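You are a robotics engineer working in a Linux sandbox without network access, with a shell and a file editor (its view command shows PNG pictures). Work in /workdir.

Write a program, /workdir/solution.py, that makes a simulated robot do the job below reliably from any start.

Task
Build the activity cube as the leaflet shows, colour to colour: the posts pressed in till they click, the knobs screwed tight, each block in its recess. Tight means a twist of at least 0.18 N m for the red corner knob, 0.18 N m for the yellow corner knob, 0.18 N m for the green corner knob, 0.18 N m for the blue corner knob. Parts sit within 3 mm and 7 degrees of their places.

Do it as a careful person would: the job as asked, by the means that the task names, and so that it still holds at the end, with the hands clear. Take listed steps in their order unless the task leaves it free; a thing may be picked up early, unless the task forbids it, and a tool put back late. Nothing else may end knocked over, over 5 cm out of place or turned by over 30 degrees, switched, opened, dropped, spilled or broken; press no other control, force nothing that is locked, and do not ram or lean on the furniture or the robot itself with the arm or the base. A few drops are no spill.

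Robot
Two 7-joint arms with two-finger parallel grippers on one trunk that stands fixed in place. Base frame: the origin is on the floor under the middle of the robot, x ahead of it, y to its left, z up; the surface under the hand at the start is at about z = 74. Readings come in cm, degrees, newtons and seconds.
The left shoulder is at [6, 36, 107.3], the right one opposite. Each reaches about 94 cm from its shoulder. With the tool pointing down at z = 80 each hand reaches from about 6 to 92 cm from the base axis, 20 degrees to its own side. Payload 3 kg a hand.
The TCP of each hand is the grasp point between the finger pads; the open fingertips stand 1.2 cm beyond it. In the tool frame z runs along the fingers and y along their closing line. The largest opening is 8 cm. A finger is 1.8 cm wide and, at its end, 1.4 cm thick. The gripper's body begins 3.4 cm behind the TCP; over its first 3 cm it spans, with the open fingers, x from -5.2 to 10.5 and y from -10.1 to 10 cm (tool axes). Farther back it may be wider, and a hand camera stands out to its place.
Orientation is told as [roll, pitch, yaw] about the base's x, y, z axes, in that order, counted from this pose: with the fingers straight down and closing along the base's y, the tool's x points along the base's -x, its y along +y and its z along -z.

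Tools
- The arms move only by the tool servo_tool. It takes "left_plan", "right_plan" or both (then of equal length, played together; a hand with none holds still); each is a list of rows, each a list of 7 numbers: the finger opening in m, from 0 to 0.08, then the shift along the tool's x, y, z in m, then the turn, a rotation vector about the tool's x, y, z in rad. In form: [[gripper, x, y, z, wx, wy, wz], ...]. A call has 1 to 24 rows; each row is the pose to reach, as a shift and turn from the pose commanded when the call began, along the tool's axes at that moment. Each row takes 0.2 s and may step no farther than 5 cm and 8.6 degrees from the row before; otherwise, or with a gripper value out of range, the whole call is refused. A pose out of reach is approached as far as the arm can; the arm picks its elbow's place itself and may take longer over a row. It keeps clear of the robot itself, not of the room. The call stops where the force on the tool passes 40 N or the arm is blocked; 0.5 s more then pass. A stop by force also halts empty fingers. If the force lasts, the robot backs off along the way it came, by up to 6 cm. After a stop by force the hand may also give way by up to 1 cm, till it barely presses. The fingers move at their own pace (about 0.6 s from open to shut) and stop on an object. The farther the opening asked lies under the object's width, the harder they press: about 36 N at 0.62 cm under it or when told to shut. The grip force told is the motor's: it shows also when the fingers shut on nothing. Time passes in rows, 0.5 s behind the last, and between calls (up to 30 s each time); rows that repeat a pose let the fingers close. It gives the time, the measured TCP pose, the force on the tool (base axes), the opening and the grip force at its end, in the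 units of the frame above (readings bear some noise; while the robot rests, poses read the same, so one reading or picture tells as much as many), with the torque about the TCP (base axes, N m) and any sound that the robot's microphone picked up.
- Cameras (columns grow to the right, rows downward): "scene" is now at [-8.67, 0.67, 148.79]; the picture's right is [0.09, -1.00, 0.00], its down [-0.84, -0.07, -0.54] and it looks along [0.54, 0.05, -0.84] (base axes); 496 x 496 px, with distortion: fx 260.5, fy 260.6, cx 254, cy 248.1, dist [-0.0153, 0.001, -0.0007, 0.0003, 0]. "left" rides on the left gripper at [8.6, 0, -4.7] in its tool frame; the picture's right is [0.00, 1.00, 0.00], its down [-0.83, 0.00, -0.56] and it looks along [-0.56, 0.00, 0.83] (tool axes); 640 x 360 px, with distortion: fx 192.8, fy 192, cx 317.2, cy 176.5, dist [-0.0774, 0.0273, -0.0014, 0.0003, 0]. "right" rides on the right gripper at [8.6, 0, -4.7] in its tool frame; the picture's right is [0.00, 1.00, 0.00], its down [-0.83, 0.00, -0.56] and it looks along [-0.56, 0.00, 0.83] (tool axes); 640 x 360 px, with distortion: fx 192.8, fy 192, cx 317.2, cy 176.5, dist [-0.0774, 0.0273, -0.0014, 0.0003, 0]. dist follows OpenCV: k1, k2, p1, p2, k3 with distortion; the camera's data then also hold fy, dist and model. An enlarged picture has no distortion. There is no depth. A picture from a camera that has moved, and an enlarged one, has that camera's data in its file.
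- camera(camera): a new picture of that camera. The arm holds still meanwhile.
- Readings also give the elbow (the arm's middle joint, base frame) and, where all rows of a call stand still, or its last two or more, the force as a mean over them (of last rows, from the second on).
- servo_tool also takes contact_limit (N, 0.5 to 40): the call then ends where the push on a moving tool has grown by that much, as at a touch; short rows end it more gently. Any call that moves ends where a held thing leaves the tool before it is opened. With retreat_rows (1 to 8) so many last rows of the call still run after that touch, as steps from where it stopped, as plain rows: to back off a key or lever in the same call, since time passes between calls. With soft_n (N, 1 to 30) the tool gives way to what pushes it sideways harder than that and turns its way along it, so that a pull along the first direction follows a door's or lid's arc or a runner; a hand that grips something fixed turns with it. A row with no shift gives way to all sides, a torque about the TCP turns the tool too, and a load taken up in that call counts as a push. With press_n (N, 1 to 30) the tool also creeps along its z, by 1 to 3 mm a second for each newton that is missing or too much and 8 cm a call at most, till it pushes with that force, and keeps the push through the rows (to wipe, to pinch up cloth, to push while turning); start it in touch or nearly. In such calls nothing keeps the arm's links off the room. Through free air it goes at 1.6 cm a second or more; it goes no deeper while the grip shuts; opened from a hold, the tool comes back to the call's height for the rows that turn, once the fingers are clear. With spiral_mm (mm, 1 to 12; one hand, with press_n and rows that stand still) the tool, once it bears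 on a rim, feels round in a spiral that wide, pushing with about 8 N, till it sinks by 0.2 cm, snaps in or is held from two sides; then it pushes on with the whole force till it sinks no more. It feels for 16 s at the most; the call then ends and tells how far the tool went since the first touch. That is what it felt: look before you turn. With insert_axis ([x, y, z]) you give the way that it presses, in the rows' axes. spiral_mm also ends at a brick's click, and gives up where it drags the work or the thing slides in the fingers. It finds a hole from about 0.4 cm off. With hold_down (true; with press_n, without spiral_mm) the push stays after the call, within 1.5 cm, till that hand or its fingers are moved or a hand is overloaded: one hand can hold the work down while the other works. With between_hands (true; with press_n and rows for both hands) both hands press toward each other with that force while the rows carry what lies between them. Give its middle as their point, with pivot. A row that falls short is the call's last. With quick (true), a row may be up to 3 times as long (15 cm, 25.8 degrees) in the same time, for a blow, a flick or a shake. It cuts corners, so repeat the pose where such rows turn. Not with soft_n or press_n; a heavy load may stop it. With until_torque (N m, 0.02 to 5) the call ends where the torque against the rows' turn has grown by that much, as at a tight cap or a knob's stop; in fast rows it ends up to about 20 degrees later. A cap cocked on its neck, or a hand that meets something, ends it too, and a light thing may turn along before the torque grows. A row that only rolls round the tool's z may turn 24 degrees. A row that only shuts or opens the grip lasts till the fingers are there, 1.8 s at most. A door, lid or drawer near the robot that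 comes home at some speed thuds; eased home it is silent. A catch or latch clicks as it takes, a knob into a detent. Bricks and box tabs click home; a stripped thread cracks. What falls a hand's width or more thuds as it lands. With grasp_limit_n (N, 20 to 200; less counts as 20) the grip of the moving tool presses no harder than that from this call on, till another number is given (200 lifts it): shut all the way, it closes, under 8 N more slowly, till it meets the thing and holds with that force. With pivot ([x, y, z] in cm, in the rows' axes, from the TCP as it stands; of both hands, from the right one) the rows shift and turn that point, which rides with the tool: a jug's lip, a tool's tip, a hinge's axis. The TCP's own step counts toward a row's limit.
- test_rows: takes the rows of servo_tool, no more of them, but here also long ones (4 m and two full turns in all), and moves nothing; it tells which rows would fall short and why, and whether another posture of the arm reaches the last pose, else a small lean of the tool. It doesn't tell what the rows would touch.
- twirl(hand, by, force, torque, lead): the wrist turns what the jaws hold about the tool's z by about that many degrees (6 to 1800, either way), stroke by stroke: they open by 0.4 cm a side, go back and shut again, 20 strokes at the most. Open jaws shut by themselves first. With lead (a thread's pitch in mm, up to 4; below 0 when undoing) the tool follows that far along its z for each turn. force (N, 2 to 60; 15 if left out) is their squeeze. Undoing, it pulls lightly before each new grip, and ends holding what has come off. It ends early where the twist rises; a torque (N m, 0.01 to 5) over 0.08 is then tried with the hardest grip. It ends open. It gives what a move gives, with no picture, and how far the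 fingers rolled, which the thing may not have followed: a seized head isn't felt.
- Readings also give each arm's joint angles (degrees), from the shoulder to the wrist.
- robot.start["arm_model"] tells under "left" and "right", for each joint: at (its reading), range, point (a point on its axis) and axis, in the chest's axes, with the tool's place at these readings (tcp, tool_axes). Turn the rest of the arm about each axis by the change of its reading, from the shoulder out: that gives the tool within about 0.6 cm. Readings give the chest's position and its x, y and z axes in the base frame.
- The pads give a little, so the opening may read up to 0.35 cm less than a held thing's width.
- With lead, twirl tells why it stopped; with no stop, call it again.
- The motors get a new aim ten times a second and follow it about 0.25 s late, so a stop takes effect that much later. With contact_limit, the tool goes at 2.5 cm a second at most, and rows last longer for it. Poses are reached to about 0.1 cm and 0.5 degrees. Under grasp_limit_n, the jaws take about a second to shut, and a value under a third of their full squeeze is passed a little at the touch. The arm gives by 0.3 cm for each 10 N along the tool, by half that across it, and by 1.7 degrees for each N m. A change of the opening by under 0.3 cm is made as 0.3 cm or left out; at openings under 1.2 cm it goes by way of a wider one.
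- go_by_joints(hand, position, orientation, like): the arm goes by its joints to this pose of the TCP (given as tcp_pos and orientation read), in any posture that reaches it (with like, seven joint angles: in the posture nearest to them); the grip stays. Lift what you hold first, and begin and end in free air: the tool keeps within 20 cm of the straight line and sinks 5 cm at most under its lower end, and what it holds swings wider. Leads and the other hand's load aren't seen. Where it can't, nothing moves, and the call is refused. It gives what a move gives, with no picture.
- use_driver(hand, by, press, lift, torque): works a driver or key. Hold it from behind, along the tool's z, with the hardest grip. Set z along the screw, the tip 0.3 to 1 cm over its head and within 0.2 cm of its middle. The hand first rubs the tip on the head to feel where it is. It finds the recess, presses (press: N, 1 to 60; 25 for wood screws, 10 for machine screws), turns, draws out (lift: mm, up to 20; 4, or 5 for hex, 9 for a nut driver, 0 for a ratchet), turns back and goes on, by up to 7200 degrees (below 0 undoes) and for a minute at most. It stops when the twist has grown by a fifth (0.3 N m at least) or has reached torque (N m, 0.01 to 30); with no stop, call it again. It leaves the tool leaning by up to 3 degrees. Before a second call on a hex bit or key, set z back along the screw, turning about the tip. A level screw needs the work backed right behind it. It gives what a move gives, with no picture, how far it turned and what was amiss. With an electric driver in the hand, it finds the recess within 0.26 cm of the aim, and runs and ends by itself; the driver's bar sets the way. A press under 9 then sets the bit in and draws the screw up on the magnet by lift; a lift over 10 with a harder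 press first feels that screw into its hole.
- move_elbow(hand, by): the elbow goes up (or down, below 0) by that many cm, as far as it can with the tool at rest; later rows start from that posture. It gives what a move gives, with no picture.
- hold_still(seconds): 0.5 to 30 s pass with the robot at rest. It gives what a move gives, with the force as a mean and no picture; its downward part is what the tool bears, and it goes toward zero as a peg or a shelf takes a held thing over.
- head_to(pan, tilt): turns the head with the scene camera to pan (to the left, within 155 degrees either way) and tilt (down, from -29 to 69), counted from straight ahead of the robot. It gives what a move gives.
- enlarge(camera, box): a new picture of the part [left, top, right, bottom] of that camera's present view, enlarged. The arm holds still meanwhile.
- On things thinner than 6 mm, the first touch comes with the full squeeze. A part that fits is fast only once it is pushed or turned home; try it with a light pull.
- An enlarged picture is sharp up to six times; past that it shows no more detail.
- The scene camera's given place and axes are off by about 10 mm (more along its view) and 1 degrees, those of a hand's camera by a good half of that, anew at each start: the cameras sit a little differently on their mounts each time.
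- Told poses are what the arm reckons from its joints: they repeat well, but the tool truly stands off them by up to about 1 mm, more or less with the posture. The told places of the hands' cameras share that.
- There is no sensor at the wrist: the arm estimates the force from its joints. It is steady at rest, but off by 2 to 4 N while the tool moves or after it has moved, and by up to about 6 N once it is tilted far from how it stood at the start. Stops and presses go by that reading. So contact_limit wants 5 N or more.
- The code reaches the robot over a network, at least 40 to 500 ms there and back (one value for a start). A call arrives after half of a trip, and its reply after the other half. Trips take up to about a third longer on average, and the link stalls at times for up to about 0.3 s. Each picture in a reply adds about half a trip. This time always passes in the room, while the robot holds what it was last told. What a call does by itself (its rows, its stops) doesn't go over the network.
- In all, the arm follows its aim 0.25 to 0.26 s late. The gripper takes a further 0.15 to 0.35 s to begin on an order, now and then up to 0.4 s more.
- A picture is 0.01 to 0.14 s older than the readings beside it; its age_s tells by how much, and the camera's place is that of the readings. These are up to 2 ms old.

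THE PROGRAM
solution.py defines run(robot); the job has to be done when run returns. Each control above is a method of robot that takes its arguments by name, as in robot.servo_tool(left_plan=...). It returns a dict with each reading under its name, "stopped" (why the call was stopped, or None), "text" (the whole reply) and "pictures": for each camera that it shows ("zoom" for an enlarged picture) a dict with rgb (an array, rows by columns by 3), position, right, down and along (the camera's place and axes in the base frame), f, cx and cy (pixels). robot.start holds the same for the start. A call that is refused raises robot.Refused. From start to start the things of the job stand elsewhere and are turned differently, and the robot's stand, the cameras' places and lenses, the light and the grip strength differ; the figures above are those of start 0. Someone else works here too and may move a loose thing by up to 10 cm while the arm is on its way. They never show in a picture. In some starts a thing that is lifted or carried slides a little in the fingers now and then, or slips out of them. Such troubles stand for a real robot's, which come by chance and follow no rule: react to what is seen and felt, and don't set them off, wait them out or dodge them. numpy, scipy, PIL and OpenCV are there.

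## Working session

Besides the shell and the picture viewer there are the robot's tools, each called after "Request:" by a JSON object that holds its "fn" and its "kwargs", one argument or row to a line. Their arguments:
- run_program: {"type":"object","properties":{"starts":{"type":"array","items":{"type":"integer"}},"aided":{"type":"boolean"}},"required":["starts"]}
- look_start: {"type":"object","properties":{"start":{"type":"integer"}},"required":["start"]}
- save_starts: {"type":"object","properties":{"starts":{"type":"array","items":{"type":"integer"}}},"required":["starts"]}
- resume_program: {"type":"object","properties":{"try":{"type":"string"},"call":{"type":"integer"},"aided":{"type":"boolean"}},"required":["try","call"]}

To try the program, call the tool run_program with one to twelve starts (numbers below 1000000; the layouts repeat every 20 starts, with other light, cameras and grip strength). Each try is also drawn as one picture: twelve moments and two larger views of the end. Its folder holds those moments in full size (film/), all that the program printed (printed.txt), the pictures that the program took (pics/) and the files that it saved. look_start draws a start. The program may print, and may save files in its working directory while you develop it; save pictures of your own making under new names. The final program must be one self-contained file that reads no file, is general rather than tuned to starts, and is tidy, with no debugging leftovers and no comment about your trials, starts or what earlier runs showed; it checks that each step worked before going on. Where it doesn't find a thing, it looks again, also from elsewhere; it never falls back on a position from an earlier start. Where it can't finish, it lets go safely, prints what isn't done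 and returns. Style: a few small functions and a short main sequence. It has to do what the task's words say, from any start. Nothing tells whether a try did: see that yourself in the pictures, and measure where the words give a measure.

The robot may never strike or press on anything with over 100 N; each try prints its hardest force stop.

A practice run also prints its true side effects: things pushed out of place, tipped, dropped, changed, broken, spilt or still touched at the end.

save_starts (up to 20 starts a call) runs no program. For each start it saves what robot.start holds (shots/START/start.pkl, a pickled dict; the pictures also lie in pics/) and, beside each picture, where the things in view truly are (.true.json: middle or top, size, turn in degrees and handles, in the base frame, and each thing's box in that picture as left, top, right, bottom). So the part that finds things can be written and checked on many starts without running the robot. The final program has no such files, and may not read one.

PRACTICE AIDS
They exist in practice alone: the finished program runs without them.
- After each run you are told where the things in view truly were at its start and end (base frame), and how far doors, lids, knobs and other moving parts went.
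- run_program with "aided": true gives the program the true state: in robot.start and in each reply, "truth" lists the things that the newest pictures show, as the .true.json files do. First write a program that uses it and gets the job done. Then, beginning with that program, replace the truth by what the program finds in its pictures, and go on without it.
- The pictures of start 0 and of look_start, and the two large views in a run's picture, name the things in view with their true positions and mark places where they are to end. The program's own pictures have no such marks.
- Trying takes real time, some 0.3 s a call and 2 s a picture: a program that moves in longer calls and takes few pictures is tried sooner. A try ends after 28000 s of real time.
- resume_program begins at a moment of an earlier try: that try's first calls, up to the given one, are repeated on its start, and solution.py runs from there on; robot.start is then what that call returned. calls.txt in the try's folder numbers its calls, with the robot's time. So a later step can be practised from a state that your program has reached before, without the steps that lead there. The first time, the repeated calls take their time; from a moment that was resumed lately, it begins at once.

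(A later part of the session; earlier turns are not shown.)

```bash
cd /workdir && cat drop6.py && cat dev.py && cat my/plans2.py
```

```text
"""lay panels flat on purpose, let the program recover them"""
import sys,pickle,traceback; sys.path.insert(0,'/workdir')
import numpy as np, cube as C, dev
from cube import *
OUT=[];STATES=[];O=[np.zeros(3)];B=[None]
def say(p,pose):
    c=bodies(p.shape,pose)[-1]; r=B[0].rack(); o=r[5].mean(0)*(1,1,0) if r else 0
    return f"{(c.mean(0)-o).round(1)} sl {np.degrees(np.arccos(min(1,abs(pose[2,0])))):.0f}"
def watch():
    ex,pl,pa,sp,te,cw=C.examine,Rescue.plan,C.pose_among,Rescue.slide_plan,C.table_edge,Rescue.clear_way
    def pose_among(p,views,known,landing):
        OUT[-1].update(views=[dev.pack(v) for v in views],known=known)
        r=pa(p,views,known,landing); OUT[-1].update(pose=r[0],share=r[1]); return r
    def examine(b,a,p,landing):
        e=dict(part=p.name,landing=landing.copy(),home=b.home,side=a.side,cube=b.cube,source=None,rack=b.rack(),call=dev.N[0],bench=dev.freeze(b)); OUT.append(e)
        pose,others=ex(b,a,p,landing); e['others']={q.name:v for q,v in others.items()}
        dev.log('=  examined',say(p,pose),'share',round(e['share'],2),'entry',len(OUT)-1,'call',e['call'],{q.name:v[:2,3] for q,v in others.items()})
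        print('  #%d'%(len(OUT)-1),say(p,pose),round(e['share'],1))
        return pose,others
    def plan(self,pose,known):
        r=pl(self,pose,known)
        if r and sys._getframe(1).f_code.co_name=='fetch':
            hand,op,held,rest=r; put=rest@inv(held); ask=np.degrees(np.arccos(min(1,abs((pose@inv(held))[:3,1]@hand[:3,1])))).round()
            OUT[-1].update(hand=hand,op=op); print('   askew',ask)
            dev.log('=  plan askew',ask,'hand',hand[:3,3],'z',hand[:3,2],'y',hand[:3,1],'op',round(op,1),'hold',inv(held)[:3,3],inv(held)[:3,2],'| put',put[:3,3],'z',put[:3,2],'tip',rest[2,2].round(2),'call',dev.N[0])
        return r
    def slide_plan(self,pose,cl):
        r=sp(self,pose,cl)
        if r: print('   slide',(r[0][:3,:3]@r[1])[:2].round(1)); dev.log('=  slide',r[0][:3,:3]@r[1],'call',dev.N[0])
        return r
    def table_edge(v,spot):
        r=te(v,spot); k=B[0].rack(); OUT[-1]['edge']=dev.pack(v),spot,r; dev.log('=  edge',round(r,1),k and round(r-k[5].mean(0)[0],1)); return r
    def clear_way(self,*a): r=cw(self,*a); print('   cleared'); return r
    C.examine,Rescue.plan,C.pose_among,Rescue.slide_plan,C.table_edge,Rescue.clear_way=examine,plan,pose_among,slide_plan,table_edge,clear_way
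def trial(b,p,rng,way):
    arm,s=C.locate(b,p)
    source,held=C.pick(b,arm,p,s)
    try:
        arm.rise(arm.pose[2,3]+4.5)
        foot=np.r_[source[:2,3]+(way*rng.uniform(.4,.9),rng.normal(0,.7)),77.15+rng.uniform(.1,1)]
        arm.go(frame(*foot,rng.normal(0,4),way*10)@frame(yaw=yaw_of(source))@inv(held))
    except Slip: print('   (slip)')
    landing=np.r_[(arm.pose@held)[:2,3],TRAY]
    arm.grip(4); arm.play([np.zeros(6)]*3); arm.rise(92)
    dev.log('=  dropped',p.name,'call',dev.N[0])
    Rescue(b,arm,p,source,landing).sighting()
def main(robot):
    watch(); b=B[0]=Bench(robot)
    persist(b,b.calibrate,b.right); persist(b,b.calibrate,b.left); persist(b,b.draw_near,b.left)
    rng=np.random.default_rng(int(abs(robot.start['right_tcp_pos'][0]*1000+robot.start['left_tcp_pos'][1]*77))+SALT)
    plan=PLANS[rng.integers(len(PLANS))]
    try:
        for i,p in enumerate(C.PARTS[:8]):
            if i in plan and b.levels[p]==TRAY: print(p.name,plan[i]); trial(b,p,rng,plan[i])
            persist(b,lambda q:C.install(b,q),p)
            if i in plan: print('  installed')
    except Setback as x: print('END',p.name,str(x)[:60])
    except Exception: print(traceback.format_exc()[-400:])
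    finally: pickle.dump(OUT,open('fallen.pkl','wb'))
PLANS=[{5:1,6:-1},{5:1,6:1},{6:-1,7:1},{6:1,7:-1},{7:1},{7:-1}]; SALT=1
def run(robot): dev.run(robot,main)
"""logging wrapper"""
import sys,pickle,time,os,cv2,numpy as np
sys.path.insert(0,'/workdir')
import cube as C
np.set_printoptions(suppress=True,precision=2,linewidth=200)
LOG=[];SEEN=[];T=[0]
def log(*a): LOG.append('%4d '%T[0]+' '.join(str(x) for x in a))
def wrap(owner,name,after):
    f=getattr(owner,name)
    def g(*a,**k):
        r=f(*a,**k); after(r,sys._getframe(1),*a,**k); return r
    setattr(owner,name,g)
_call=C.Arm.call
def call(self,name,**k):
    try: return _call(self,name,**k)
    finally:
        r=self.reply; T[0]=r['time_s']
        extra=[l for l in r['text'].split('\n') if not l.startswith(('time_s','left','right','chest','head','stop'))]
        opt={a:b for a,b in k.items() if 'plan' not in a and a!='hand'}
        st=(r['stopped'] or '').replace('the force on the tool changed by as much as was asked','TOUCH').replace('; the commanded pose is now the measured one','')
        if 'TOUCH' in st: st=st[:st.index('TOUCH')+5]
        line=(self.side[0],name[:5],opt or '',r[self.side+'_tcp_pos'],r[self.side+'_orientation'],'F',r[self.side+'_contact_force'],'w',self.width,st[:200],extra or '')
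        log('!' if (st and 'TOUCH' not in st) or extra else ('.' if opt else ' '),*line)
C.Arm.call=call
def after_fit(r,fr,view,shape,guess,slack=None,hidden=(),reach=None):
    who=fr.f_code.co_name
    while who in('seek','<genexpr>'): fr=fr.f_back; who=fr.f_code.co_name
    if who in('calibrate',) or isinstance(view,list): return
    log('  fit',who,len(SEEN),C.step_of(r[0])[[0,1,2,5]] if who!='in_hand' else '','d',C.step_of(C.inv(guess)@r[0]),round(r[1],2))
    SEEN.append(dict(who=who,view=pack(view),shape=shape,guess=guess,pose=r[0],hidden=list(hidden),slack=slack,share=r[1],part=PART[0]))
_vinit=C.View.__init__
def vinit(s,p,fix,gain=1): _vinit(s,p,fix,gain); s.raw,s.gain=np.uint8(p['rgb']),gain
C.View.__init__=vinit
def pack(v):
    if not hasattr(v,'packed'): v.packed=dict(png=cv2.imencode('.jpg',v.raw,[cv2.IMWRITE_JPEG_QUALITY,97,cv2.IMWRITE_JPEG_SAMPLING_FACTOR,cv2.IMWRITE_JPEG_SAMPLING_FACTOR_444])[1],told=v.told,pose=v.pose,f=v.f,centre=v.centre,gain=v.gain)
    return v.packed
def unpack(d,M=C):
    p=d['told']; return M.View(dict(rgb=cv2.imdecode(d['png'],1),position=p[:3,3],right=p[:3,0],down=p[:3,1],along=p[:3,2],f=d['f'],cx=d['centre'][0]+.5,cy=d['centre'][1]+.5),C.inv(p)@d['pose'],d.get('gain',1))
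PART=['']
N=[0];STATES=[];MARK=False
def freeze(b):
    r=b.left.robot
    for o in (b.left,b.right,b.head): o.robot=None
    keep=[a.reply for a in b.arms]
    for a in b.arms: a.reply={k:v for k,v in a.reply.items() if k!='pictures'}
    try: return pickle.dumps(b)
    finally:
        for o in (b.left,b.right,b.head): o.robot=r
        for a,k in zip(b.arms,keep): a.reply=k
class Counter:
    def __init__(s,r): s._r=r
    def __getattr__(s,n):
        v=getattr(s._r,n)
        if n in('start','Refused') or not callable(v): return v
        def g(*a,**k): N[0]+=1; return v(*a,**k)
        return g
def resumed(folder,index,count=99):
    """main that goes on from a saved state"""
    st=pickle.load(open(folder+'/states.pkl','rb'))[index]
    def main(robot):
        b=pickle.loads(st['bench'])
        for o in (b.left,b.right,b.head): o.robot=robot
        N[0]=st['call']
        names=[p.name for p in C.PARTS]
        C.Bench.calibrate=C.Bench.draw_near=lambda s,a: None
        b.levels=dict.fromkeys(C.PARTS,C.TRAY); C.build(b,C.PARTS[names.index(st['part']):][:count])
    return main
def hook():
    wrap(C,'fit',after_fit)
    wrap(C,'astray',lambda r,fr,b,a,p,s: log('=  astray' if r else '   sits',p.name,C.step_of(C.inv(b.cube@s)@max(SEEN[-2:],key=lambda e:e['share'])['pose']),round(max(e['share'] for e in SEEN[-2:]),2)))
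    wrap(C,'in_hand',lambda r,fr,a,p,h,d: log('=  held',p.name,C.step_of(r@C.inv(h)),d))
    wrap(C,'lift_between',lambda r,fr,s: log('   lift',round(r,2)))
    wrap(C,'likeliest',lambda r,fr,c,*a: log('   likeliest',type(c[0]).__name__,None if r is None else C.step_of(r)[[0,1,5]]))
    wrap(C.Arm,'calibrate',lambda r,fr,s,*a: log('=  calib',s.side,C.step_of(s.fix),C.step_of(r),s.gain))
    wrap(C.Arm,'insert',lambda r,fr,a,h,t,*_: log('=  insert',PART[0],r,C.step_of(C.inv(t)@a.pose@h)))
    f=C.install
    def install(b,p):
        PART[0]=p.name; b.right.play([np.zeros(6)]) if MARK else None; log('= ',p.name,'call',N[0])
        STATES.append(dict(call=N[0],part=p.name,bench=freeze(b))); return f(b,p)
    C.install=install
    C.print=lambda *a: (log('!!',*a),print('%d'%T[0],PART[0],*a))
def run(robot,main=None):
    hook(); t=time.process_time()
    try: (main or C.run)(Counter(robot))
    finally:
        print('cpu',round(time.process_time()-t))
        open('log.txt','w').write('\n'.join(LOG)+'\n'); pickle.dump(SEEN,open('seen.pkl','wb')); pickle.dump(STATES,open('states.pkl','wb'))
import sys,pickle,glob,time,numpy as np
sys.path.insert(0,'/workdir')
import cube as C
from cube import *
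np.set_printoptions(suppress=True,precision=1,linewidth=220)
import os; DEBUG=os.environ.get('D')
SLOT={'purple':-9.3,'pink':-3.1,'orange':3.1,'teal':9.3}
def load(k):
    r,i=k.split(':'); return pickle.load(open(f'runs/{r.replace("_","_start")}/fallen.pkl' if r[0]=='0' else f'my/{r}.pkl','rb'))[int(i)]
def say(p,pose,o):
    c=np.vstack(bodies(p.shape[-1:],pose))
    return f"mid {c.mean(0)-o} z {c[:,2].min():.1f} {c[:,2].max():.1f} slope {np.degrees(np.arccos(min(1,abs(pose[2,0])))):.0f}"
def plan(e,name=''):
    p=[q for q in PARTS if q.name==e['part']][0]; b=Bench.__new__(Bench); b.home=e['home']; src=e['source']
    if 'rack' not in e:
        b.sources={q:frame(src[0,3]-SLOT[p.colour]+x,src[1,3]-10.5) for q,x in zip(PARTS,SLOT.values())}; e['rack']=b.rack()
    o=e['rack'][5].mean(0)*(1,1,0)
    class A:
        sign=-1; easy_yaw=50; reaches=staticmethod(lambda w:True)
    t=time.process_time(); clutter=Clutter(bodies(e['known'],frame())+e['rack'],b.home,o[0]-23.7); R=Rescue(b,A,p,None,None); pl=R.plan; n=[0]
    def plan(pose,cl):
        r=pl(pose,cl); n[0]+=1
        if r is None: return r
        h,op,held,rest=r; ask=np.degrees(np.arccos(min(1,abs((pose@inv(held))[:3,1]@h[:3,1]))))
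        print('     ',say(p,pose,o),f'| askew {ask:.0f} z',h[:3,2],'y',h[:3,1],'hold',inv(held)[:3,3],inv(held)[:3,2],'tip',rest[2,2].round(1)); return r
    R.plan=plan; print(name,p.name,say(p,e['pose'],o))
    if not R.plan(e['pose'],clutter):
        sl=abs(e['pose'][2,0])>.88 and R.slide_plan(e['pose'],clutter)
        print('      drag',sl[0][:3,:3]@sl[1],'yaw',round(yaw_of(sl[0])),sl[0][:3,2],end=' ') if sl else print('      NO WAY',end=' ')
        print('plans',n[0],'cpu',round(time.process_time()-t))
if __name__=='__main__':
    for k in sys.argv[1:]: plan(load(k),k)
    if len(sys.argv)<2:
        for i in (0,1): plan(load(f'r118:{i}'),f'r118:{i}')
        for f in sorted(glob.glob('runs/037*/fallen.pkl')+glob.glob('runs/055*/fallen.pkl')):
            for i,e in enumerate(pickle.load(open(f,'rb'))):
                if 'known' in e and 'panel' in e['part'] and e.get('share',0)>.4 and abs(e['pose'][2,0])>.85: plan(e,f.split('/')[1].replace('start','')+f':{i}')
```

```bash
cd /workdir && ls runs | tail -14 && for s in 1 4 6; do echo "--- $s"; grep -nE '^ *[0-9]+ (=|!)' runs/056_start$s/log.txt | tail -22 | cut -c1-230; done
```

```text
055_start8
055_start9
056_start1
056_start10
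056_start11
056_start12
056_start2
056_start3
056_start4
056_start5
056_start6
056_start7
056_start8
056_start9
--- 1
319: 446 =  held teal panel [-0.09 -0.06  0.06 -0.13 -0.31  0.04] False
329: 474 =  insert teal panel True [ 0.02  0.02 -0.04  0.21  0.23 -0.21]
357: 515 =  dropped purple panel call 305
773: 540 =  examined [-3.7  9.  77.3] sl 0 share 0.83 entry 0 call 308 {'orange panel': array([ 56.84, -21.02]), 'blue knob': array([ 50.5 , -37.28]), 'green knob': array([ 62.99, -37.21]), 'yellow knob': array([ 44.33, -37.35]), 
777: 571 =  edge 30.5 -23.2
779: 575 =  slide [-7.5  0.   0. ] call 326
1188: 626 =  examined [-4.5  9.1 77.4] sl 0 share 0.66 entry 1 call 333 {'orange panel': array([ 56.73, -21.  ]), 'blue knob': array([ 50.58, -37.25]), 'green knob': array([ 62.99, -37.23]), 'yellow knob': array([ 44.36, -37.37]),
1191: 656 =  slide [-6.  0.  0.] call 348
1600: 706 =  examined [-4.6  9.2 77.3] sl 0 share 0.66 entry 2 call 355 {'orange panel': array([ 56.64, -21.  ]), 'blue knob': array([ 50.54, -37.25]), 'green knob': array([ 62.92, -37.22]), 'yellow knob': array([ 44.31, -37.32]),
1603: 734 =  slide [-6.  0.  0.] call 368
2013: 785 =  examined [-7.   9.4 77.3] sl 0 share 0.68 entry 3 call 375 {'orange panel': array([ 56.3 , -20.99]), 'blue knob': array([ 50.16, -37.23]), 'green knob': array([ 62.6, -37.1]), 'yellow knob': array([ 43.98, -37.34]), '
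2016: 814 =  slide [-4.5  0.   0. ] call 388
2743: 908 =  examined [-17.3   9.2  75.2] sl 11 share 0.8 entry 4 call 395 {'orange panel': array([ 56.29, -20.98]), 'blue knob': array([ 50.15, -37.22]), 'yellow knob': array([ 43.96, -37.27]), 'red knob': array([ 56.42, -37.18])
2746: 932 =  slide [-4.78 11.55  0.  ] call 437
3460:1049 =  examined [-18.9  12.2  74.3] sl 0 share 0.67 entry 5 call 444 {'lid': array([57.5 ,  1.93]), 'blue knob': array([ 50.18, -37.3 ]), 'yellow knob': array([ 43.93, -37.3 ]), 'red knob': array([ 56.41, -37.26]), 'yellow b
3463:1073 =  slide [-3.  0.  0.] call 470
4127:1168 =  examined [-20.9  12.2  74.3] sl 0 share 0.68 entry 6 call 477 {'blue knob': array([ 50.27, -37.25]), 'yellow knob': array([ 44.03, -37.36]), 'red knob': array([ 56.41, -37.24]), 'yellow block': array([50.21, -3.85]), 
4130:1191 =  slide [-1.  0.  0.] call 501
4779:1285 =  examined [-21.7  12.2  74.3] sl 0 share 0.67 entry 7 call 508 {'blue knob': array([ 50.22, -37.26]), 'yellow knob': array([ 43.93, -37.29]), 'yellow block': array([50.58, -4.57]), 'blue block': array([ 50.44, -37.73])
4782:1304 =  plan askew 50.0 hand [ 28.72 -15.38  74.4 ] z [ 0.41 -0.49 -0.77] y [-0.49  0.58 -0.64] op 5.0 hold [0.   3.76 7.39] [-0.   -0.77 -0.64] | put [ 47.45 -49.86  81.39] z [ 0.77 -0.   -0.64] tip 1.0 call 535
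4796:1354 !! Setback: the place is out of reach
4797:1356 ! r servo  [47.43, -49.95, 94.96] [-0.1, 49.8, -179.7] F [-2.2, -1.1, 1.6] w 2.0  ['heard: thud']
--- 4
257: 368 =  held teal panel [ 0.01  0.05  0.03 -0.13  0.05 -0.08] False
267: 393 =  insert teal panel True [ 0.    0.1  -0.04  0.25  0.13  0.1 ]
298: 431 =  dropped purple panel call 278
1037: 495 =  examined [-15.5  11.6  75.4] sl 14 share 0.8 entry 0 call 281 {'orange panel': array([ 60.31, -24.43]), 'lid': array([59.47, -1.97]), 'blue knob': array([ 54.17, -40.79]), 'yellow knob': array([ 47.98, -40.82]), 'red 
1041: 524 =  edge 34.0 -23.3
1043: 527 =  slide [-6.5  0.   0. ] call 310
1752: 619 =  examined [-16.5  11.5  75.2] sl 12 share 0.73 entry 1 call 317 {'orange panel': array([ 60.27, -24.43]), 'lid': array([59.46, -2.2 ]), 'blue knob': array([ 54.17, -40.75]), 'yellow knob': array([ 47.98, -40.77]), 'red
1755: 644 =  slide [-5.5  0.   0. ] call 353
2462: 737 =  examined [-17.   11.5  75.1] sl 11 share 0.73 entry 2 call 360 {'orange panel': array([ 60.29, -24.42]), 'lid': array([59.89, -2.14]), 'blue knob': array([ 54.19, -40.8 ]), 'yellow knob': array([ 48.  , -40.82]), 'red
2465: 760 =  slide [-5.  0.  0.] call 384
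3100: 848 =  examined [-18.4  11.5  74.3] sl 0 share 0.62 entry 3 call 391 {'orange panel': array([ 60.33, -24.45]), 'blue knob': array([ 54.22, -40.82]), 'yellow knob': array([ 48.  , -40.79]), 'red knob': array([ 60.4 , -40.72])
3103: 870 =  slide [-3.5  0.   0. ] call 415
3712: 961 =  examined [-21.3  11.5  74.3] sl 0 share 0.68 entry 4 call 422 {'blue knob': array([ 54.15, -40.68]), 'yellow knob': array([ 47.95, -40.79]), 'yellow block': array([54.04, -7.87]), 'blue block': array([ 54.36, -40.9 ])
3715: 981 =  slide [-0.5  0.   0. ] call 448
4335:1071 =  examined [-21.5  11.6  74.3] sl 0 share 0.72 entry 5 call 455 {'orange panel': array([ 60.32, -24.45]), 'blue knob': array([ 54.23, -40.76]), 'yellow knob': array([ 47.96, -40.82]), 'yellow block': array([53.98, -7.9 
4338:1090 =  slide [-0.5  0.   0. ] call 485
4947:1182 =  examined [-21.7  11.6  74.3] sl 0 share 0.72 entry 6 call 492 {'orange panel': array([ 60.31, -24.49]), 'blue knob': array([ 54.22, -40.72]), 'yellow knob': array([ 47.93, -40.78]), 'yellow block': array([54.02, -7.95
4950:1201 =  slide [-0.46 -0.19  0.  ] call 535
5568:1292 =  examined [-22.   11.5  74.3] sl 0 share 0.69 entry 7 call 542 {'orange panel': array([ 60.31, -24.48]), 'blue knob': array([ 54.24, -40.73]), 'yellow knob': array([ 47.97, -40.82]), 'yellow block': array([54.05, -7.91
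5571:1310 =  plan askew 52.0 hand [ 31.85 -19.7   74.44] z [ 0.57 -0.32 -0.76] y [ 0.45 -0.65  0.61] op 5.4 hold [0.   3.69 7.46] [-0.   -0.64 -0.77] | put [ 51.18 -54.75  81.46] z [ 0.64 -0.   -0.77] tip 1.0 call 568
5580:1342 !! Setback: the place is out of reach
5581:1343 ! r servo  [31.98, -20.07, 90.76] [36.3, 14.4, -135.7] F [-0.1, -0.3, 1.3] w 2.01  ['heard: thud, thud']
--- 6
3155:1067 =  plan askew 50.0 hand [ 31.95 -21.68  74.41] z [ 0.42 -0.48 -0.77] y [-0.51  0.58 -0.64] op 5.0 hold [0.   3.76 7.39] [-0.   -0.77 -0.64] | put [ 51.87 -51.55  81.39] z [ 0.77 -0.   -0.64] tip 1.0 call 523
3161:1093 ! r servo  [32.08, -21.84, 81.6] [-41.3, 0.0, 41.7] F [1.5, -2.4, 5.9] w 0.94 stopped in row 9 (right hand): the arm was blocked (arm near the robot's body) 
3162:1093 !! Setback: the arm was stopped on its way: stopped in row 9 (right hand): the arm was blocked (arm near the robot's body); the commanded pose is now the measured one
3715:1157 =  examined [-21.9  10.2  74.3] sl 0 share 0.64 entry 6 call 530 {'blue knob': array([ 54.39, -40.86]), 'yellow knob': array([ 48.16, -41.08]), 'yellow block': array([54.32, -4.65]), 'blue block': array([ 54.75, -41.06])
3718:1174 =  slide [-0.92 -0.38  0.  ] call 604
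4263:1276 =  examined [-22.8   9.8  74.3] sl 0 share 0.69 entry 7 call 611 {'blue knob': array([ 54.37, -40.86]), 'yellow knob': array([ 48.21, -41.06]), 'yellow block': array([54.27, -4.96]), 'blue block': array([ 54.66, -41.32])
4266:1294 =  slide [-0. -5.  0.] call 728
4799:1446 =  examined [-22.9   5.5  74.3] sl 0 share 0.67 entry 8 call 735 {'blue knob': array([ 54.37, -40.83]), 'yellow knob': array([ 48.16, -41.06]), 'yellow block': array([54.26, -4.58]), 'blue block': array([ 54.71, -41.05])
4802:1465 =  plan askew 50.0 hand [ 32.06 -25.62  74.41] z [ 0.28 -0.58 -0.77] y [-0.34  0.69 -0.64] op 5.1 hold [0.   3.82 7.3 ] [-0.   -0.87 -0.5 ] | put [ 51.81 -51.55  81.3 ] z [ 0.87 -0.   -0.5 ] tip 1.0 call 767
4835:1541 =  purple panel call 789
4862:1585 =  held purple panel [ 0.13 -0.04  0.03 -0.12 -0.07 -0.04] False
4869:1608 =  insert purple panel True [ 0.04 -0.07 -0.04  0.17  0.02 -0.04]
4877:1612 =  orange panel call 824
4889:1620 !! Setback: it is not to be seen
4890:1620 =  orange panel call 841
4899:1620 !! Setback: it is not to be seen
4900:1620 =  orange panel call 854
4909:1620 !! Setback: it is not to be seen
4910:1620 =  orange panel call 867
4919:1620 !! Setback: it is not to be seen
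4920:1620 =  orange panel call 880
4929:1620 !! Setback: it is not to be seen
```

```bash
cd /workdir && sed -n 4782,4797p runs/056_start1/log.txt | cut -c1-200; echo; sed -n 5571,5582p runs/056_start4/log.txt | cut -c1-200; echo; sed -n 3155,3166p runs/056_start6/log.txt | cut -c1-200; echo;  sed -n 4802,4835p runs/056_start6/log.txt | grep -v ' fit ' | cut -c1-200; grep -nE '^ *[0-9]+ (=|!)' runs/056_start6/log.txt | head -40 | cut -c1-200
```

```text
1304 =  plan askew 50.0 hand [ 28.72 -15.38  74.4 ] z [ 0.41 -0.49 -0.77] y [-0.49  0.58 -0.64] op 5.0 hold [0.   3.76 7.39] [-0.   -0.77 -0.64] | put [ 47.45 -49.86  81.39] z [ 0.77 -0.   -0.64] tip 
1310   r servo  [26.59, -12.96, 102.93] [-40.4, 0.0, 40.0] F [-3.1, 0.0, 2.8] w 4.99  
1318 . r servo {'contact_limit': 15} [26.58, -12.79, 84.24] [-39.9, 0.2, 40.3] F [-0.7, -0.5, -0.8] w 4.99  
1322 . r servo {'contact_limit': 10} [26.65, -12.94, 78.26] [-39.9, 0.2, 40.3] F [-1.9, -1.2, 1.1] w 4.99  
1327 . r servo {'contact_limit': 10} [28.72, -15.35, 74.41] [-39.9, 0.2, 40.3] F [-2.4, 1.3, 1.2] w 4.99  
1329   r servo  [28.76, -15.42, 74.66] [-42.0, 0.0, 40.1] F [-2.3, -2.0, 10.4] w 2.65  
1332   r servo  [28.9, -15.55, 84.16] [-38.1, 0.0, 40.2] F [0.1, 0.7, 0.3] w 0.6  
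1333   r servo  [28.9, -15.54, 84.16] [-38.1, 0.0, 40.2] F [0.1, 0.7, 0.2] w 0.6  
1337   r servo  [28.96, -15.64, 103.03] [-38.0, 0.1, 40.2] F [-2.8, 0.8, 0.0] w 0.6  
1340   r servo  [47.98, -28.07, 102.97] [0.0, -0.3, 49.9] F [-0.3, 1.3, -0.3] w 0.6  
1342   r servo  [46.19, -32.76, 102.96] [0.0, 0.0, 0.3] F [1.3, 0.9, 0.5] w 0.6  
1345   r servo  [48.03, -28.03, 103.02] [0.3, 0.0, 49.5] F [-1.5, 0.5, 0.7] w 0.6  
1350   r servo  [47.58, -49.85, 103.06] [0.2, 50.3, -179.6] F [-2.3, 0.3, 2.5] w 0.6  
1354 . r servo {'contact_limit': 15} [47.42, -49.96, 94.94] [-0.1, 49.8, -179.8] F [-2.2, -1.2, 0.7] w 0.6  
1354 !! Setback: the place is out of reach
1356 ! r servo  [47.43, -49.95, 94.96] [-0.1, 49.8, -179.7] F [-2.2, -1.1, 1.6] w 2.0  ['heard: thud']

1310 =  plan askew 52.0 hand [ 31.85 -19.7   74.44] z [ 0.57 -0.32 -0.76] y [ 0.45 -0.65  0.61] op 5.4 hold [0.   3.69 7.46] [-0.   -0.64 -0.77] | put [ 51.18 -54.75  81.46] z [ 0.64 -0.   -0.77] tip 
1317   r servo  [28.98, -18.08, 103.01] [38.9, 13.0, -135.0] F [0.4, 0.0, 3.2] w 5.47  
1326 . r servo {'contact_limit': 15} [29.0, -18.13, 84.2] [38.9, 13.1, -135.2] F [0.9, -0.1, 4.3] w 5.47  
1329 . r servo {'contact_limit': 10} [29.02, -18.03, 78.22] [38.6, 13.4, -135.3] F [-0.3, 0.9, 3.7] w 5.47  
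1333 . r servo {'contact_limit': 10} [31.85, -19.74, 74.51] [39.0, 13.1, -135.3] F [-0.3, -0.1, 3.4] w 5.47  
1335   r servo  [31.94, -19.91, 74.84] [41.8, 11.8, -134.5] F [1.9, -3.3, 16.4] w 2.93  
1338   r servo  [31.94, -19.96, 84.14] [37.1, 14.6, -135.5] F [0.7, -1.4, 5.3] w 0.57  
1340   r servo  [31.93, -19.95, 84.15] [37.1, 14.6, -135.5] F [0.3, -1.2, 5.9] w 0.57  
1342   r servo  [32.0, -20.08, 90.76] [36.3, 14.4, -135.7] F [0.0, -0.4, 0.8] w 0.61  
1342 !! Setback: the place is out of reach
1343 ! r servo  [31.98, -20.07, 90.76] [36.3, 14.4, -135.7] F [-0.1, -0.3, 1.3] w 2.01  ['heard: thud, thud']

1067 =  plan askew 50.0 hand [ 31.95 -21.68  74.41] z [ 0.42 -0.48 -0.77] y [-0.51  0.58 -0.64] op 5.0 hold [0.   3.76 7.39] [-0.   -0.77 -0.64] | put [ 51.87 -51.55  81.39] z [ 0.77 -0.   -0.64] tip 
1072   r servo  [29.74, -19.37, 102.94] [-40.1, -0.3, 41.6] F [-1.1, -1.9, -0.5] w 5.07  
1080 . r servo {'contact_limit': 15} [29.78, -19.27, 84.26] [-39.7, 0.3, 41.5] F [0.1, -2.5, 1.8] w 5.07  
1084 . r servo {'contact_limit': 10} [29.85, -19.26, 78.19] [-39.8, 0.3, 41.0] F [0.3, -0.2, 0.9] w 5.07  
1088 . r servo {'contact_limit': 10} [31.98, -21.69, 74.49] [-40.1, -0.1, 41.0] F [-0.5, -0.1, 0.9] w 5.07  
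1090   r servo  [32.01, -21.77, 74.7] [-42.2, 0.0, 40.9] F [1.0, -0.9, 9.1] w 2.57  
1093 ! r servo  [32.08, -21.84, 81.6] [-41.3, 0.0, 41.7] F [1.5, -2.4, 5.9] w 0.94 stopped in row 9 (right hand): the arm was blocked (arm near the robot's body) 
1093 !! Setback: the arm was stopped on its way: stopped in row 9 (right hand): the arm was blocked (arm near the robot's body); the commanded pose is now the measured one
1096   r servo  [32.09, -21.8, 81.66] [-42.6, -0.1, 41.6] F [1.0, -2.6, -1.9] w 2.3  
1098   r servo  [32.44, -22.27, 92.73] [-39.8, -0.1, 41.7] F [-1.2, -2.2, -2.0] w 7.96  
1104   r servo  [50.12, -24.55, 92.92] [-0.2, -0.2, -166.1] F [-1.8, -0.5, 2.5] w 7.96  
1107   r servo  [48.87, -27.86, 93.01] [-0.1, 0.0, 122.0] F [-0.4, 1.4, 1.6] w 7.96  

1465 =  plan askew 50.0 hand [ 32.06 -25.62  74.41] z [ 0.28 -0.58 -0.77] y [-0.34  0.69 -0.64] op 5.1 hold [0.   3.82 7.3 ] [-0.   -0.87 -0.5 ] | put [ 51.81 -51.55  81.3 ] z [ 0.87 -0.   -0.5 ] tip 
1471   r servo  [30.67, -22.79, 103.0] [-39.9, -0.1, 25.5] F [-1.8, -0.7, 0.9] w 5.07  
1480 . r servo {'contact_limit': 15} [30.6, -22.59, 84.22] [-39.7, 0.5, 26.0] F [1.0, -1.2, -0.8] w 5.07  
1483 . r servo {'contact_limit': 10} [30.69, -22.76, 78.23] [-39.5, -0.1, 26.0] F [-0.8, -1.5, -0.4] w 5.07  
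1487 . r servo {'contact_limit': 10} [32.05, -25.63, 74.47] [-40.0, 0.1, 26.0] F [-1.6, -1.6, -1.4] w 5.07  
1489   r servo  [32.07, -25.78, 74.68] [-41.8, 0.3, 25.8] F [0.7, -2.1, 8.6] w 2.61  
1492   r servo  [32.16, -25.73, 84.13] [-37.6, 0.3, 25.7] F [1.9, -1.2, -1.4] w 0.59  
1494   r servo  [32.16, -25.72, 84.14] [-37.6, 0.3, 25.7] F [1.4, -1.2, -1.0] w 0.59  
1497   r servo  [32.13, -25.73, 103.13] [-37.8, 0.4, 25.9] F [1.1, 0.7, -2.3] w 0.59  
1499   r servo  [48.08, -28.02, 102.96] [-0.1, -0.2, 49.9] F [-1.1, 0.9, 2.0] w 0.59  
1502   r servo  [50.58, -34.48, 102.99] [-0.1, 0.1, 0.3] F [0.9, -0.4, 0.6] w 0.59  
1505   r servo  [48.03, -28.06, 103.01] [0.0, -0.1, 49.6] F [-1.2, 0.8, -1.4] w 0.59  
1511   r servo  [51.91, -52.95, 102.99] [-0.3, 59.7, 179.9] F [2.6, -2.7, -1.3] w 0.59  
1520 . r servo {'contact_limit': 15} [51.93, -53.09, 85.29] [0.6, 60.3, -179.5] F [0.7, -3.1, -2.2] w 0.59  
1524 . r servo {'contact_limit': 7} [51.85, -53.11, 81.6] [0.7, 60.7, -179.4] F [4.2, -3.5, 1.0] w 0.59 stopped in row 18 (right hand): TOUCH 
1526   r servo  [51.87, -53.11, 81.63] [0.7, 60.1, -179.3] F [3.9, -3.7, 1.3] w 1.29  
1528   r servo  [51.87, -53.11, 81.63] [0.7, 60.1, -179.3] F [4.1, -3.5, 1.2] w 2.18  
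1530   r servo  [51.81, -53.19, 102.9] [0.5, 60.1, -179.7] F [1.1, -0.6, -1.9] w 2.18  
1534   r servo  [47.95, -28.03, 103.08] [-0.2, 0.1, 50.0] F [0.5, -1.7, 2.2] w 2.18  
1539   r servo  [55.7, -60.03, 91.85] [-0.2, -0.1, 180.0] F [-1.8, 1.6, 2.0] w 2.18  
1541 . r servo {'contact_limit': 15} [55.65, -59.95, 89.51] [-0.3, -0.1, -179.9] F [-0.2, 1.5, 1.2] w 2.18  
1541 =  purple panel call 789
16:  43 =  calib right [ 0.02 -0.41  0.75  0.27 -0.07 -0.02] [59.46  0.53 74.    0.    0.    5.99] [1.  1.  1.1]
31:  83 =  calib left [-0.45 -0.34  0.62 -0.27 -0.33  0.05] [59.62  0.45 74.    0.    0.    6.  ] [0.99 1.   1.13]
34:  86 =  blue post call 58
59: 120 =  held blue post [ 0.   -0.04 -0.02 -0.55 -0.    0.01] False
63: 128 =  insert blue post True [ 0.06  0.02  0.13  0.15  0.1  -0.25]
65: 131 ! r servo {'press_n': 17} [65.59, 8.07, 84.0] [-0.3, -0.1, 5.8] F [-4.4, -4.7, 18.8] w 2.15  ['heard: snap']
67: 134 =  green post call 86
92: 167 =  held green post [ 0.   -0.05 -0.05 -0.07  0.   -0.01] False
95: 173 =  insert green post True [ 0.01  0.    0.13  0.27 -0.   -0.04]
99: 180 ! r servo {'press_n': 26} [67.04, -5.43, 83.89] [0.0, -0.7, 6.0] F [-5.3, -3.0, 23.9] w 2.18  ['heard: snap']
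101: 183 =  yellow post call 115
125: 216 =  held yellow post [ 0.   -0.05  0.02 -0.16 -0.    0.  ] False
129: 224 =  insert yellow post True [ 0.01 -0.04  0.1  -0.14 -0.3   0.29]
132: 229 ! r servo {'press_n': 22} [53.42, -6.85, 83.86] [-0.2, -0.4, 6.2] F [-5.0, -1.9, 21.9] w 2.18  ['heard: snap']
134: 231 =  red post call 143
164: 268 =  held red post [-0.   -0.01  0.13  0.22 -0.   -0.  ] False
167: 274 =  insert red post True [ 0.   -0.01 -0.05 -0.02 -0.    0.27]
169: 278 ! r servo {'press_n': 17} [52.07, 6.65, 83.83] [0.1, 0.1, 6.3] F [1.8, -0.7, 16.9] w 2.18  ['heard: snap']
171: 280 =  pink panel call 175
207: 316 =  held pink panel [ 0.06 -0.04 -0.03 -0.06 -0.79 -0.02] False
217: 343 =  insert pink panel True [ 0.04 -0.01  0.05 -0.11 -0.04 -0.16]
250: 382 =  dropped teal panel call 243
713: 405 =  examined [14.1 10.  77.1] sl 15 share 0.71 entry 0 call 246 {'purple panel': array([ 48.54, -24.89]), 'orange panel': array([ 60.96, -24.9 ]), 'blue knob': array([ 54.79, -41.23]), 'green 
717: 430 =  edge 33.9 -24.0
747: 460 =  held orange panel [-0.04 -0.05  0.02 -0.18  0.1   0.03] False
751: 470 =  insert pink panel True [ 0.02  0.02 -0.03 -0.1  -0.12 -0.03]
1167: 491 =  examined [14.1 10.1 77.1] sl 14 share 0.72 entry 1 call 279 {'purple panel': array([ 48.52, -24.87]), 'blue knob': array([ 54.78, -41.18]), 'green knob': array([ 67.18, -41.23]), 'yellow 
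1170: 516 =  plan askew 52.0 hand [ 70.08 -20.85  78.05] z [ 0.29 -0.45 -0.84] y [-0.46  0.71 -0.54] op 5.2 hold [-0.  -4.7  2.8] [0.   0.94 0.34] | put [ 55.62 -53.55  84.8 ] z [ 0.    0.34 -0.94] ti
1518: 591 =  examined [ -2.4 -18.7  80. ] sl 90 share 0.87 entry 2 call 313 {'blue knob': array([ 54.44, -40.92]), 'green knob': array([ 66.77, -40.7 ]), 'yellow knob': array([ 48.35, -41.1 ]), 'red k
1521: 617 =  plan askew 0.0 hand [ 55.58 -51.35  84.74] z [ 0. -1.  0.] y [-1. -0.  0.] op 1.8 hold [-0.  -4.7  7. ] [-0. -0. -1.] | put [ 55.62 -56.25  81.  ] z [ 0.  0. -1.] tip 1.0 call 327
1554: 688 =  teal panel call 349
1591: 730 =  held teal panel [ 0.04 -0.05  0.02 -0.15 -0.14 -0.01] False
1601: 756 =  insert teal panel True [ 0.01 -0.01 -0.03  0.24  0.15 -0.27]
1644: 798 =  dropped purple panel call 411
1645: 799 ! r servo  [40.99, -24.87, 92.0] [-0.3, 0.0, 91.5] F [0.2, 0.3, 1.8] w 2.18  ['heard: thud, thud']
2003: 820 =  examined [-15.8  10.   75.4] sl 15 share 0.81 entry 3 call 414 {'blue knob': array([ 54.37, -40.94]), 'green knob': array([ 66.78, -40.59]), 'yellow knob': array([ 48.18, -41.05]), 'red k
2007: 848 =  edge 33.9 -24.0
2009: 850 =  slide [-7.  0.  0.] call 452
2604: 941 =  examined [-20.1   9.9  74.3] sl 0 share 0.71 entry 4 call 459 {'blue knob': array([ 54.43, -40.9 ]), 'yellow knob': array([ 48.19, -41.07]), 'red knob': array([ 60.56, -40.73]), 'yellow b
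2607: 960 =  slide [-2.5  0.   0. ] call 490
```

```bash
cd /workdir && for s in 1 3 4 6 8 2 5 7; do echo "--- $s"; grep -E -A7 '=  slide' runs/056_start$s/log.txt | grep -E '(=  slide|contact_limit.: 5|press_n)' | cut -c1-150 | head -18; done
```

```text
--- 1
 575 =  slide [-7.5  0.   0. ] call 326
 598 . r servo {'contact_limit': 5} [50.14, -22.53, 79.4] [0.0, -0.2, 49.8] F [-0.5, 0.3, 3.0] w 0.0 stopped in row 6 (right hand): TOUCH 
 603 . r servo {'press_n': 4} [42.59, -22.5, 78.28] [0.1, -0.2, 49.8] F [2.0, 0.0, 0.0] w 0.0  
 656 =  slide [-6.  0.  0.] call 348
 678 . r servo {'contact_limit': 5} [49.27, -22.42, 79.35] [-0.4, -0.3, 50.1] F [-2.4, -1.2, 2.3] w 0.0 stopped in row 6 (right hand): TOUCH 
 684 . r servo {'press_n': 4} [43.27, -22.48, 78.46] [0.0, 0.1, 50.1] F [0.1, -1.1, 1.1] w 0.0  
 734 =  slide [-6.  0.  0.] call 368
 757 . r servo {'contact_limit': 5} [49.24, -22.32, 79.37] [-0.2, -0.2, 50.2] F [-0.4, 1.1, 2.7] w 0.0 stopped in row 6 (right hand): TOUCH 
 762 . r servo {'press_n': 4} [43.26, -22.31, 78.85] [0.0, 0.0, 49.7] F [-0.3, -0.7, 4.5] w 0.0  
 814 =  slide [-4.5  0.   0. ] call 388
 836 . r servo {'contact_limit': 5} [46.82, -22.2, 78.84] [0.1, 0.0, 49.9] F [1.4, -0.4, 0.6] w 0.0 stopped in row 9 (right hand): TOUCH 
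 842 . r servo {'press_n': 4} [42.33, -22.17, 78.82] [0.0, 0.0, 49.8] F [1.5, -0.2, 3.1] w 0.0  
 932 =  slide [-4.78 11.55  0.  ] call 437
 975 . r servo {'contact_limit': 5} [36.51, -22.41, 77.03] [-0.1, -0.2, 49.7] F [-0.4, 0.0, 0.4] w 0.0 stopped in row 6 (right hand): TOUCH 
 981 . r servo {'press_n': 4} [31.82, -10.8, 75.98] [-0.2, -0.1, 49.7] F [-0.9, -0.5, 2.1] w 0.0  
1073 =  slide [-3.  0.  0.] call 470
1097 . r servo {'contact_limit': 5} [34.84, -19.25, 75.85] [0.0, -0.1, 50.1] F [0.2, -0.2, 3.9] w 0.0 stopped in row 9 (right hand): TOUCH 
1102 . r servo {'press_n': 4} [31.86, -19.28, 75.86] [0.0, -0.1, 50.1] F [1.5, -1.1, 2.5] w 0.0  
--- 3
 556 =  slide [-5.5  0.   0. ] call 322
 580 . r servo {'contact_limit': 5} [44.48, -21.88, 76.98] [0.0, -0.2, 50.0] F [-0.3, -1.1, 1.5] w 0.0 stopped in row 7 (right hand): TOUCH 
 585 . r servo {'press_n': 4} [38.93, -21.81, 75.82] [0.0, -0.2, 50.0] F [0.6, -0.7, 2.3] w 0.0  
 667 =  slide [-2.  0.  0.] call 399
 697 . r servo {'contact_limit': 5} [40.97, -21.72, 75.82] [0.3, 0.3, 50.0] F [-0.1, -0.6, 0.3] w 0.0 stopped in row 10 (right hand): TOUCH 
 703 . r servo {'press_n': 4} [38.94, -21.79, 75.83] [0.1, 0.1, 50.1] F [0.4, -0.5, 3.5] w 0.0  
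1053 =  slide [-6.36  6.36  0.  ] call 550
1077 . r servo {'contact_limit': 5} [70.71, -22.88, 78.82] [0.0, 0.1, 49.9] F [0.1, -0.5, 0.5] w 0.0 stopped in row 10 (right hand): TOUCH 
1082 . r servo {'press_n': 4} [64.35, -16.57, 78.8] [-0.1, 0.1, 49.9] F [0.8, -2.1, 3.4] w 0.0  
--- 4
 527 =  slide [-6.5  0.   0. ] call 310
 550 . r servo {'contact_limit': 5} [41.88, -23.36, 77.27] [-0.2, -0.5, 49.9] F [0.6, -1.2, 3.6] w 0.0 stopped in row 8 (right hand): TOUCH 
 555 . r servo {'press_n': 4} [35.22, -23.39, 76.07] [0.2, -0.1, 49.9] F [-0.1, -1.1, 1.3] w 0.0  
 644 =  slide [-5.5  0.   0. ] call 353
 668 . r servo {'contact_limit': 5} [40.79, -23.41, 77.07] [-0.1, 0.1, 49.8] F [-2.2, 0.2, 2.0] w 0.0 stopped in row 6 (right hand): TOUCH 
 674 . r servo {'press_n': 4} [35.33, -23.46, 76.12] [-0.1, 0.0, 49.8] F [-0.2, 0.3, 1.3] w 0.0  
 760 =  slide [-5.  0.  0.] call 384
 782 . r servo {'contact_limit': 5} [40.23, -23.59, 76.97] [0.4, 0.0, 49.9] F [-0.4, 0.4, 3.1] w 0.0 stopped in row 7 (right hand): TOUCH 
 788 . r servo {'press_n': 4} [35.26, -23.56, 76.15] [0.5, 0.0, 50.0] F [-0.3, 1.1, 0.9] w 0.0  
 870 =  slide [-3.5  0.   0. ] call 415
 893 . r servo {'contact_limit': 5} [38.84, -23.47, 75.85] [-0.1, 0.2, 50.0] F [-0.9, 0.4, 2.7] w 0.0 stopped in row 9 (right hand): TOUCH 
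 898 . r servo {'press_n': 4} [35.41, -23.45, 75.84] [-0.1, 0.1, 50.0] F [1.6, -0.3, 4.5] w 0.0  
 981 =  slide [-0.5  0.   0. ] call 448
1003 . r servo {'contact_limit': 5} [35.88, -23.44, 75.87] [0.1, -0.1, 50.2] F [-0.7, 0.6, 3.0] w 0.0 stopped in row 8 (right hand): TOUCH 
1009 . r servo {'press_n': 4} [35.35, -23.4, 75.84] [0.1, -0.1, 50.2] F [-1.5, 0.4, 5.9] w 0.0  
1090 =  slide [-0.5  0.   0. ] call 485
1114 . r servo {'contact_limit': 5} [35.74, -23.37, 75.83] [0.1, -0.4, 50.2] F [-0.3, 0.9, 3.2] w 0.0 stopped in row 9 (right hand): TOUCH 
1119 . r servo {'press_n': 4} [35.29, -23.41, 75.84] [0.0, -0.4, 50.2] F [-0.2, 0.9, 5.7] w 0.0  
--- 6
 850 =  slide [-7.  0.  0.] call 452
 876 . r servo {'contact_limit': 5} [42.22, -25.44, 77.26] [0.1, -0.2, 50.0] F [2.0, 1.8, 2.8] w 0.0 stopped in row 7 (right hand): TOUCH 
 882 . r servo {'press_n': 4} [35.16, -25.42, 75.82] [0.3, 0.0, 50.0] F [0.2, 0.5, 3.3] w 0.0  
 960 =  slide [-2.5  0.   0. ] call 490
 984 . r servo {'contact_limit': 5} [37.82, -25.48, 75.86] [0.1, 0.2, 49.9] F [-2.4, 0.6, 1.9] w 0.0 stopped in row 9 (right hand): TOUCH 
 990 . r servo {'press_n': 4} [35.33, -25.51, 75.82] [0.0, 0.1, 49.9] F [0.7, 2.1, 4.4] w 0.0  
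1174 =  slide [-0.92 -0.38  0.  ] call 604
1208 . r servo {'contact_limit': 5} [35.99, -25.24, 75.83] [0.2, 0.1, 50.3] F [-0.9, -1.0, 1.7] w 0.0 stopped in row 9 (right hand): TOUCH 
1214 . r servo {'press_n': 4} [35.11, -25.56, 75.82] [0.2, 0.0, 50.3] F [2.0, -0.1, 1.8] w 0.0  
1294 =  slide [-0. -5.  0.] call 728
1378 . r servo {'contact_limit': 5} [35.14, -25.64, 75.82] [0.4, 0.1, 49.8] F [1.2, 0.9, 0.4] w 0.0 stopped in row 8 (right hand): TOUCH 
1383 . r servo {'press_n': 4} [35.09, -30.58, 75.82] [0.3, 0.0, 49.8] F [-0.4, 1.4, 2.8] w 0.0  
--- 8
 517 =  slide [-6.5  0.   0. ] call 329
 539 . r servo {'contact_limit': 5} [45.49, -14.95, 77.16] [-0.1, -0.3, 50.2] F [1.2, 0.2, -0.1] w 0.0 stopped in row 7 (right hand): TOUCH 
 544 . r servo {'press_n': 4} [39.02, -14.92, 75.84] [0.1, -0.1, 50.2] F [2.7, 0.1, 4.6] w 0.0  
 631 =  slide [-2.  0.  0.] call 362
 654 . r servo {'contact_limit': 5} [40.94, -15.02, 75.88] [0.0, -0.3, 50.1] F [-1.2, -0.9, 6.9] w 0.0 stopped in row 9 (right hand): TOUCH 
 660 . r servo {'press_n': 4} [38.85, -15.03, 75.84] [0.0, -0.4, 50.1] F [1.8, -0.2, 4.2] w 0.0  
--- 2
 502 =  slide [-6.36  6.36 -0.  ] call 325
 525 . r servo {'contact_limit': 5} [62.16, -14.83, 79.31] [-19.0, -6.8, 71.5] F [0.8, 1.8, 0.8] w 0.0 stopped in row 6 (right hand): TOUCH 
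 530 . r servo {'press_n': 4} [55.97, -8.44, 78.79] [-19.0, -6.6, 71.4] F [1.0, 2.2, 2.6] w 0.0  
--- 5
--- 7
```

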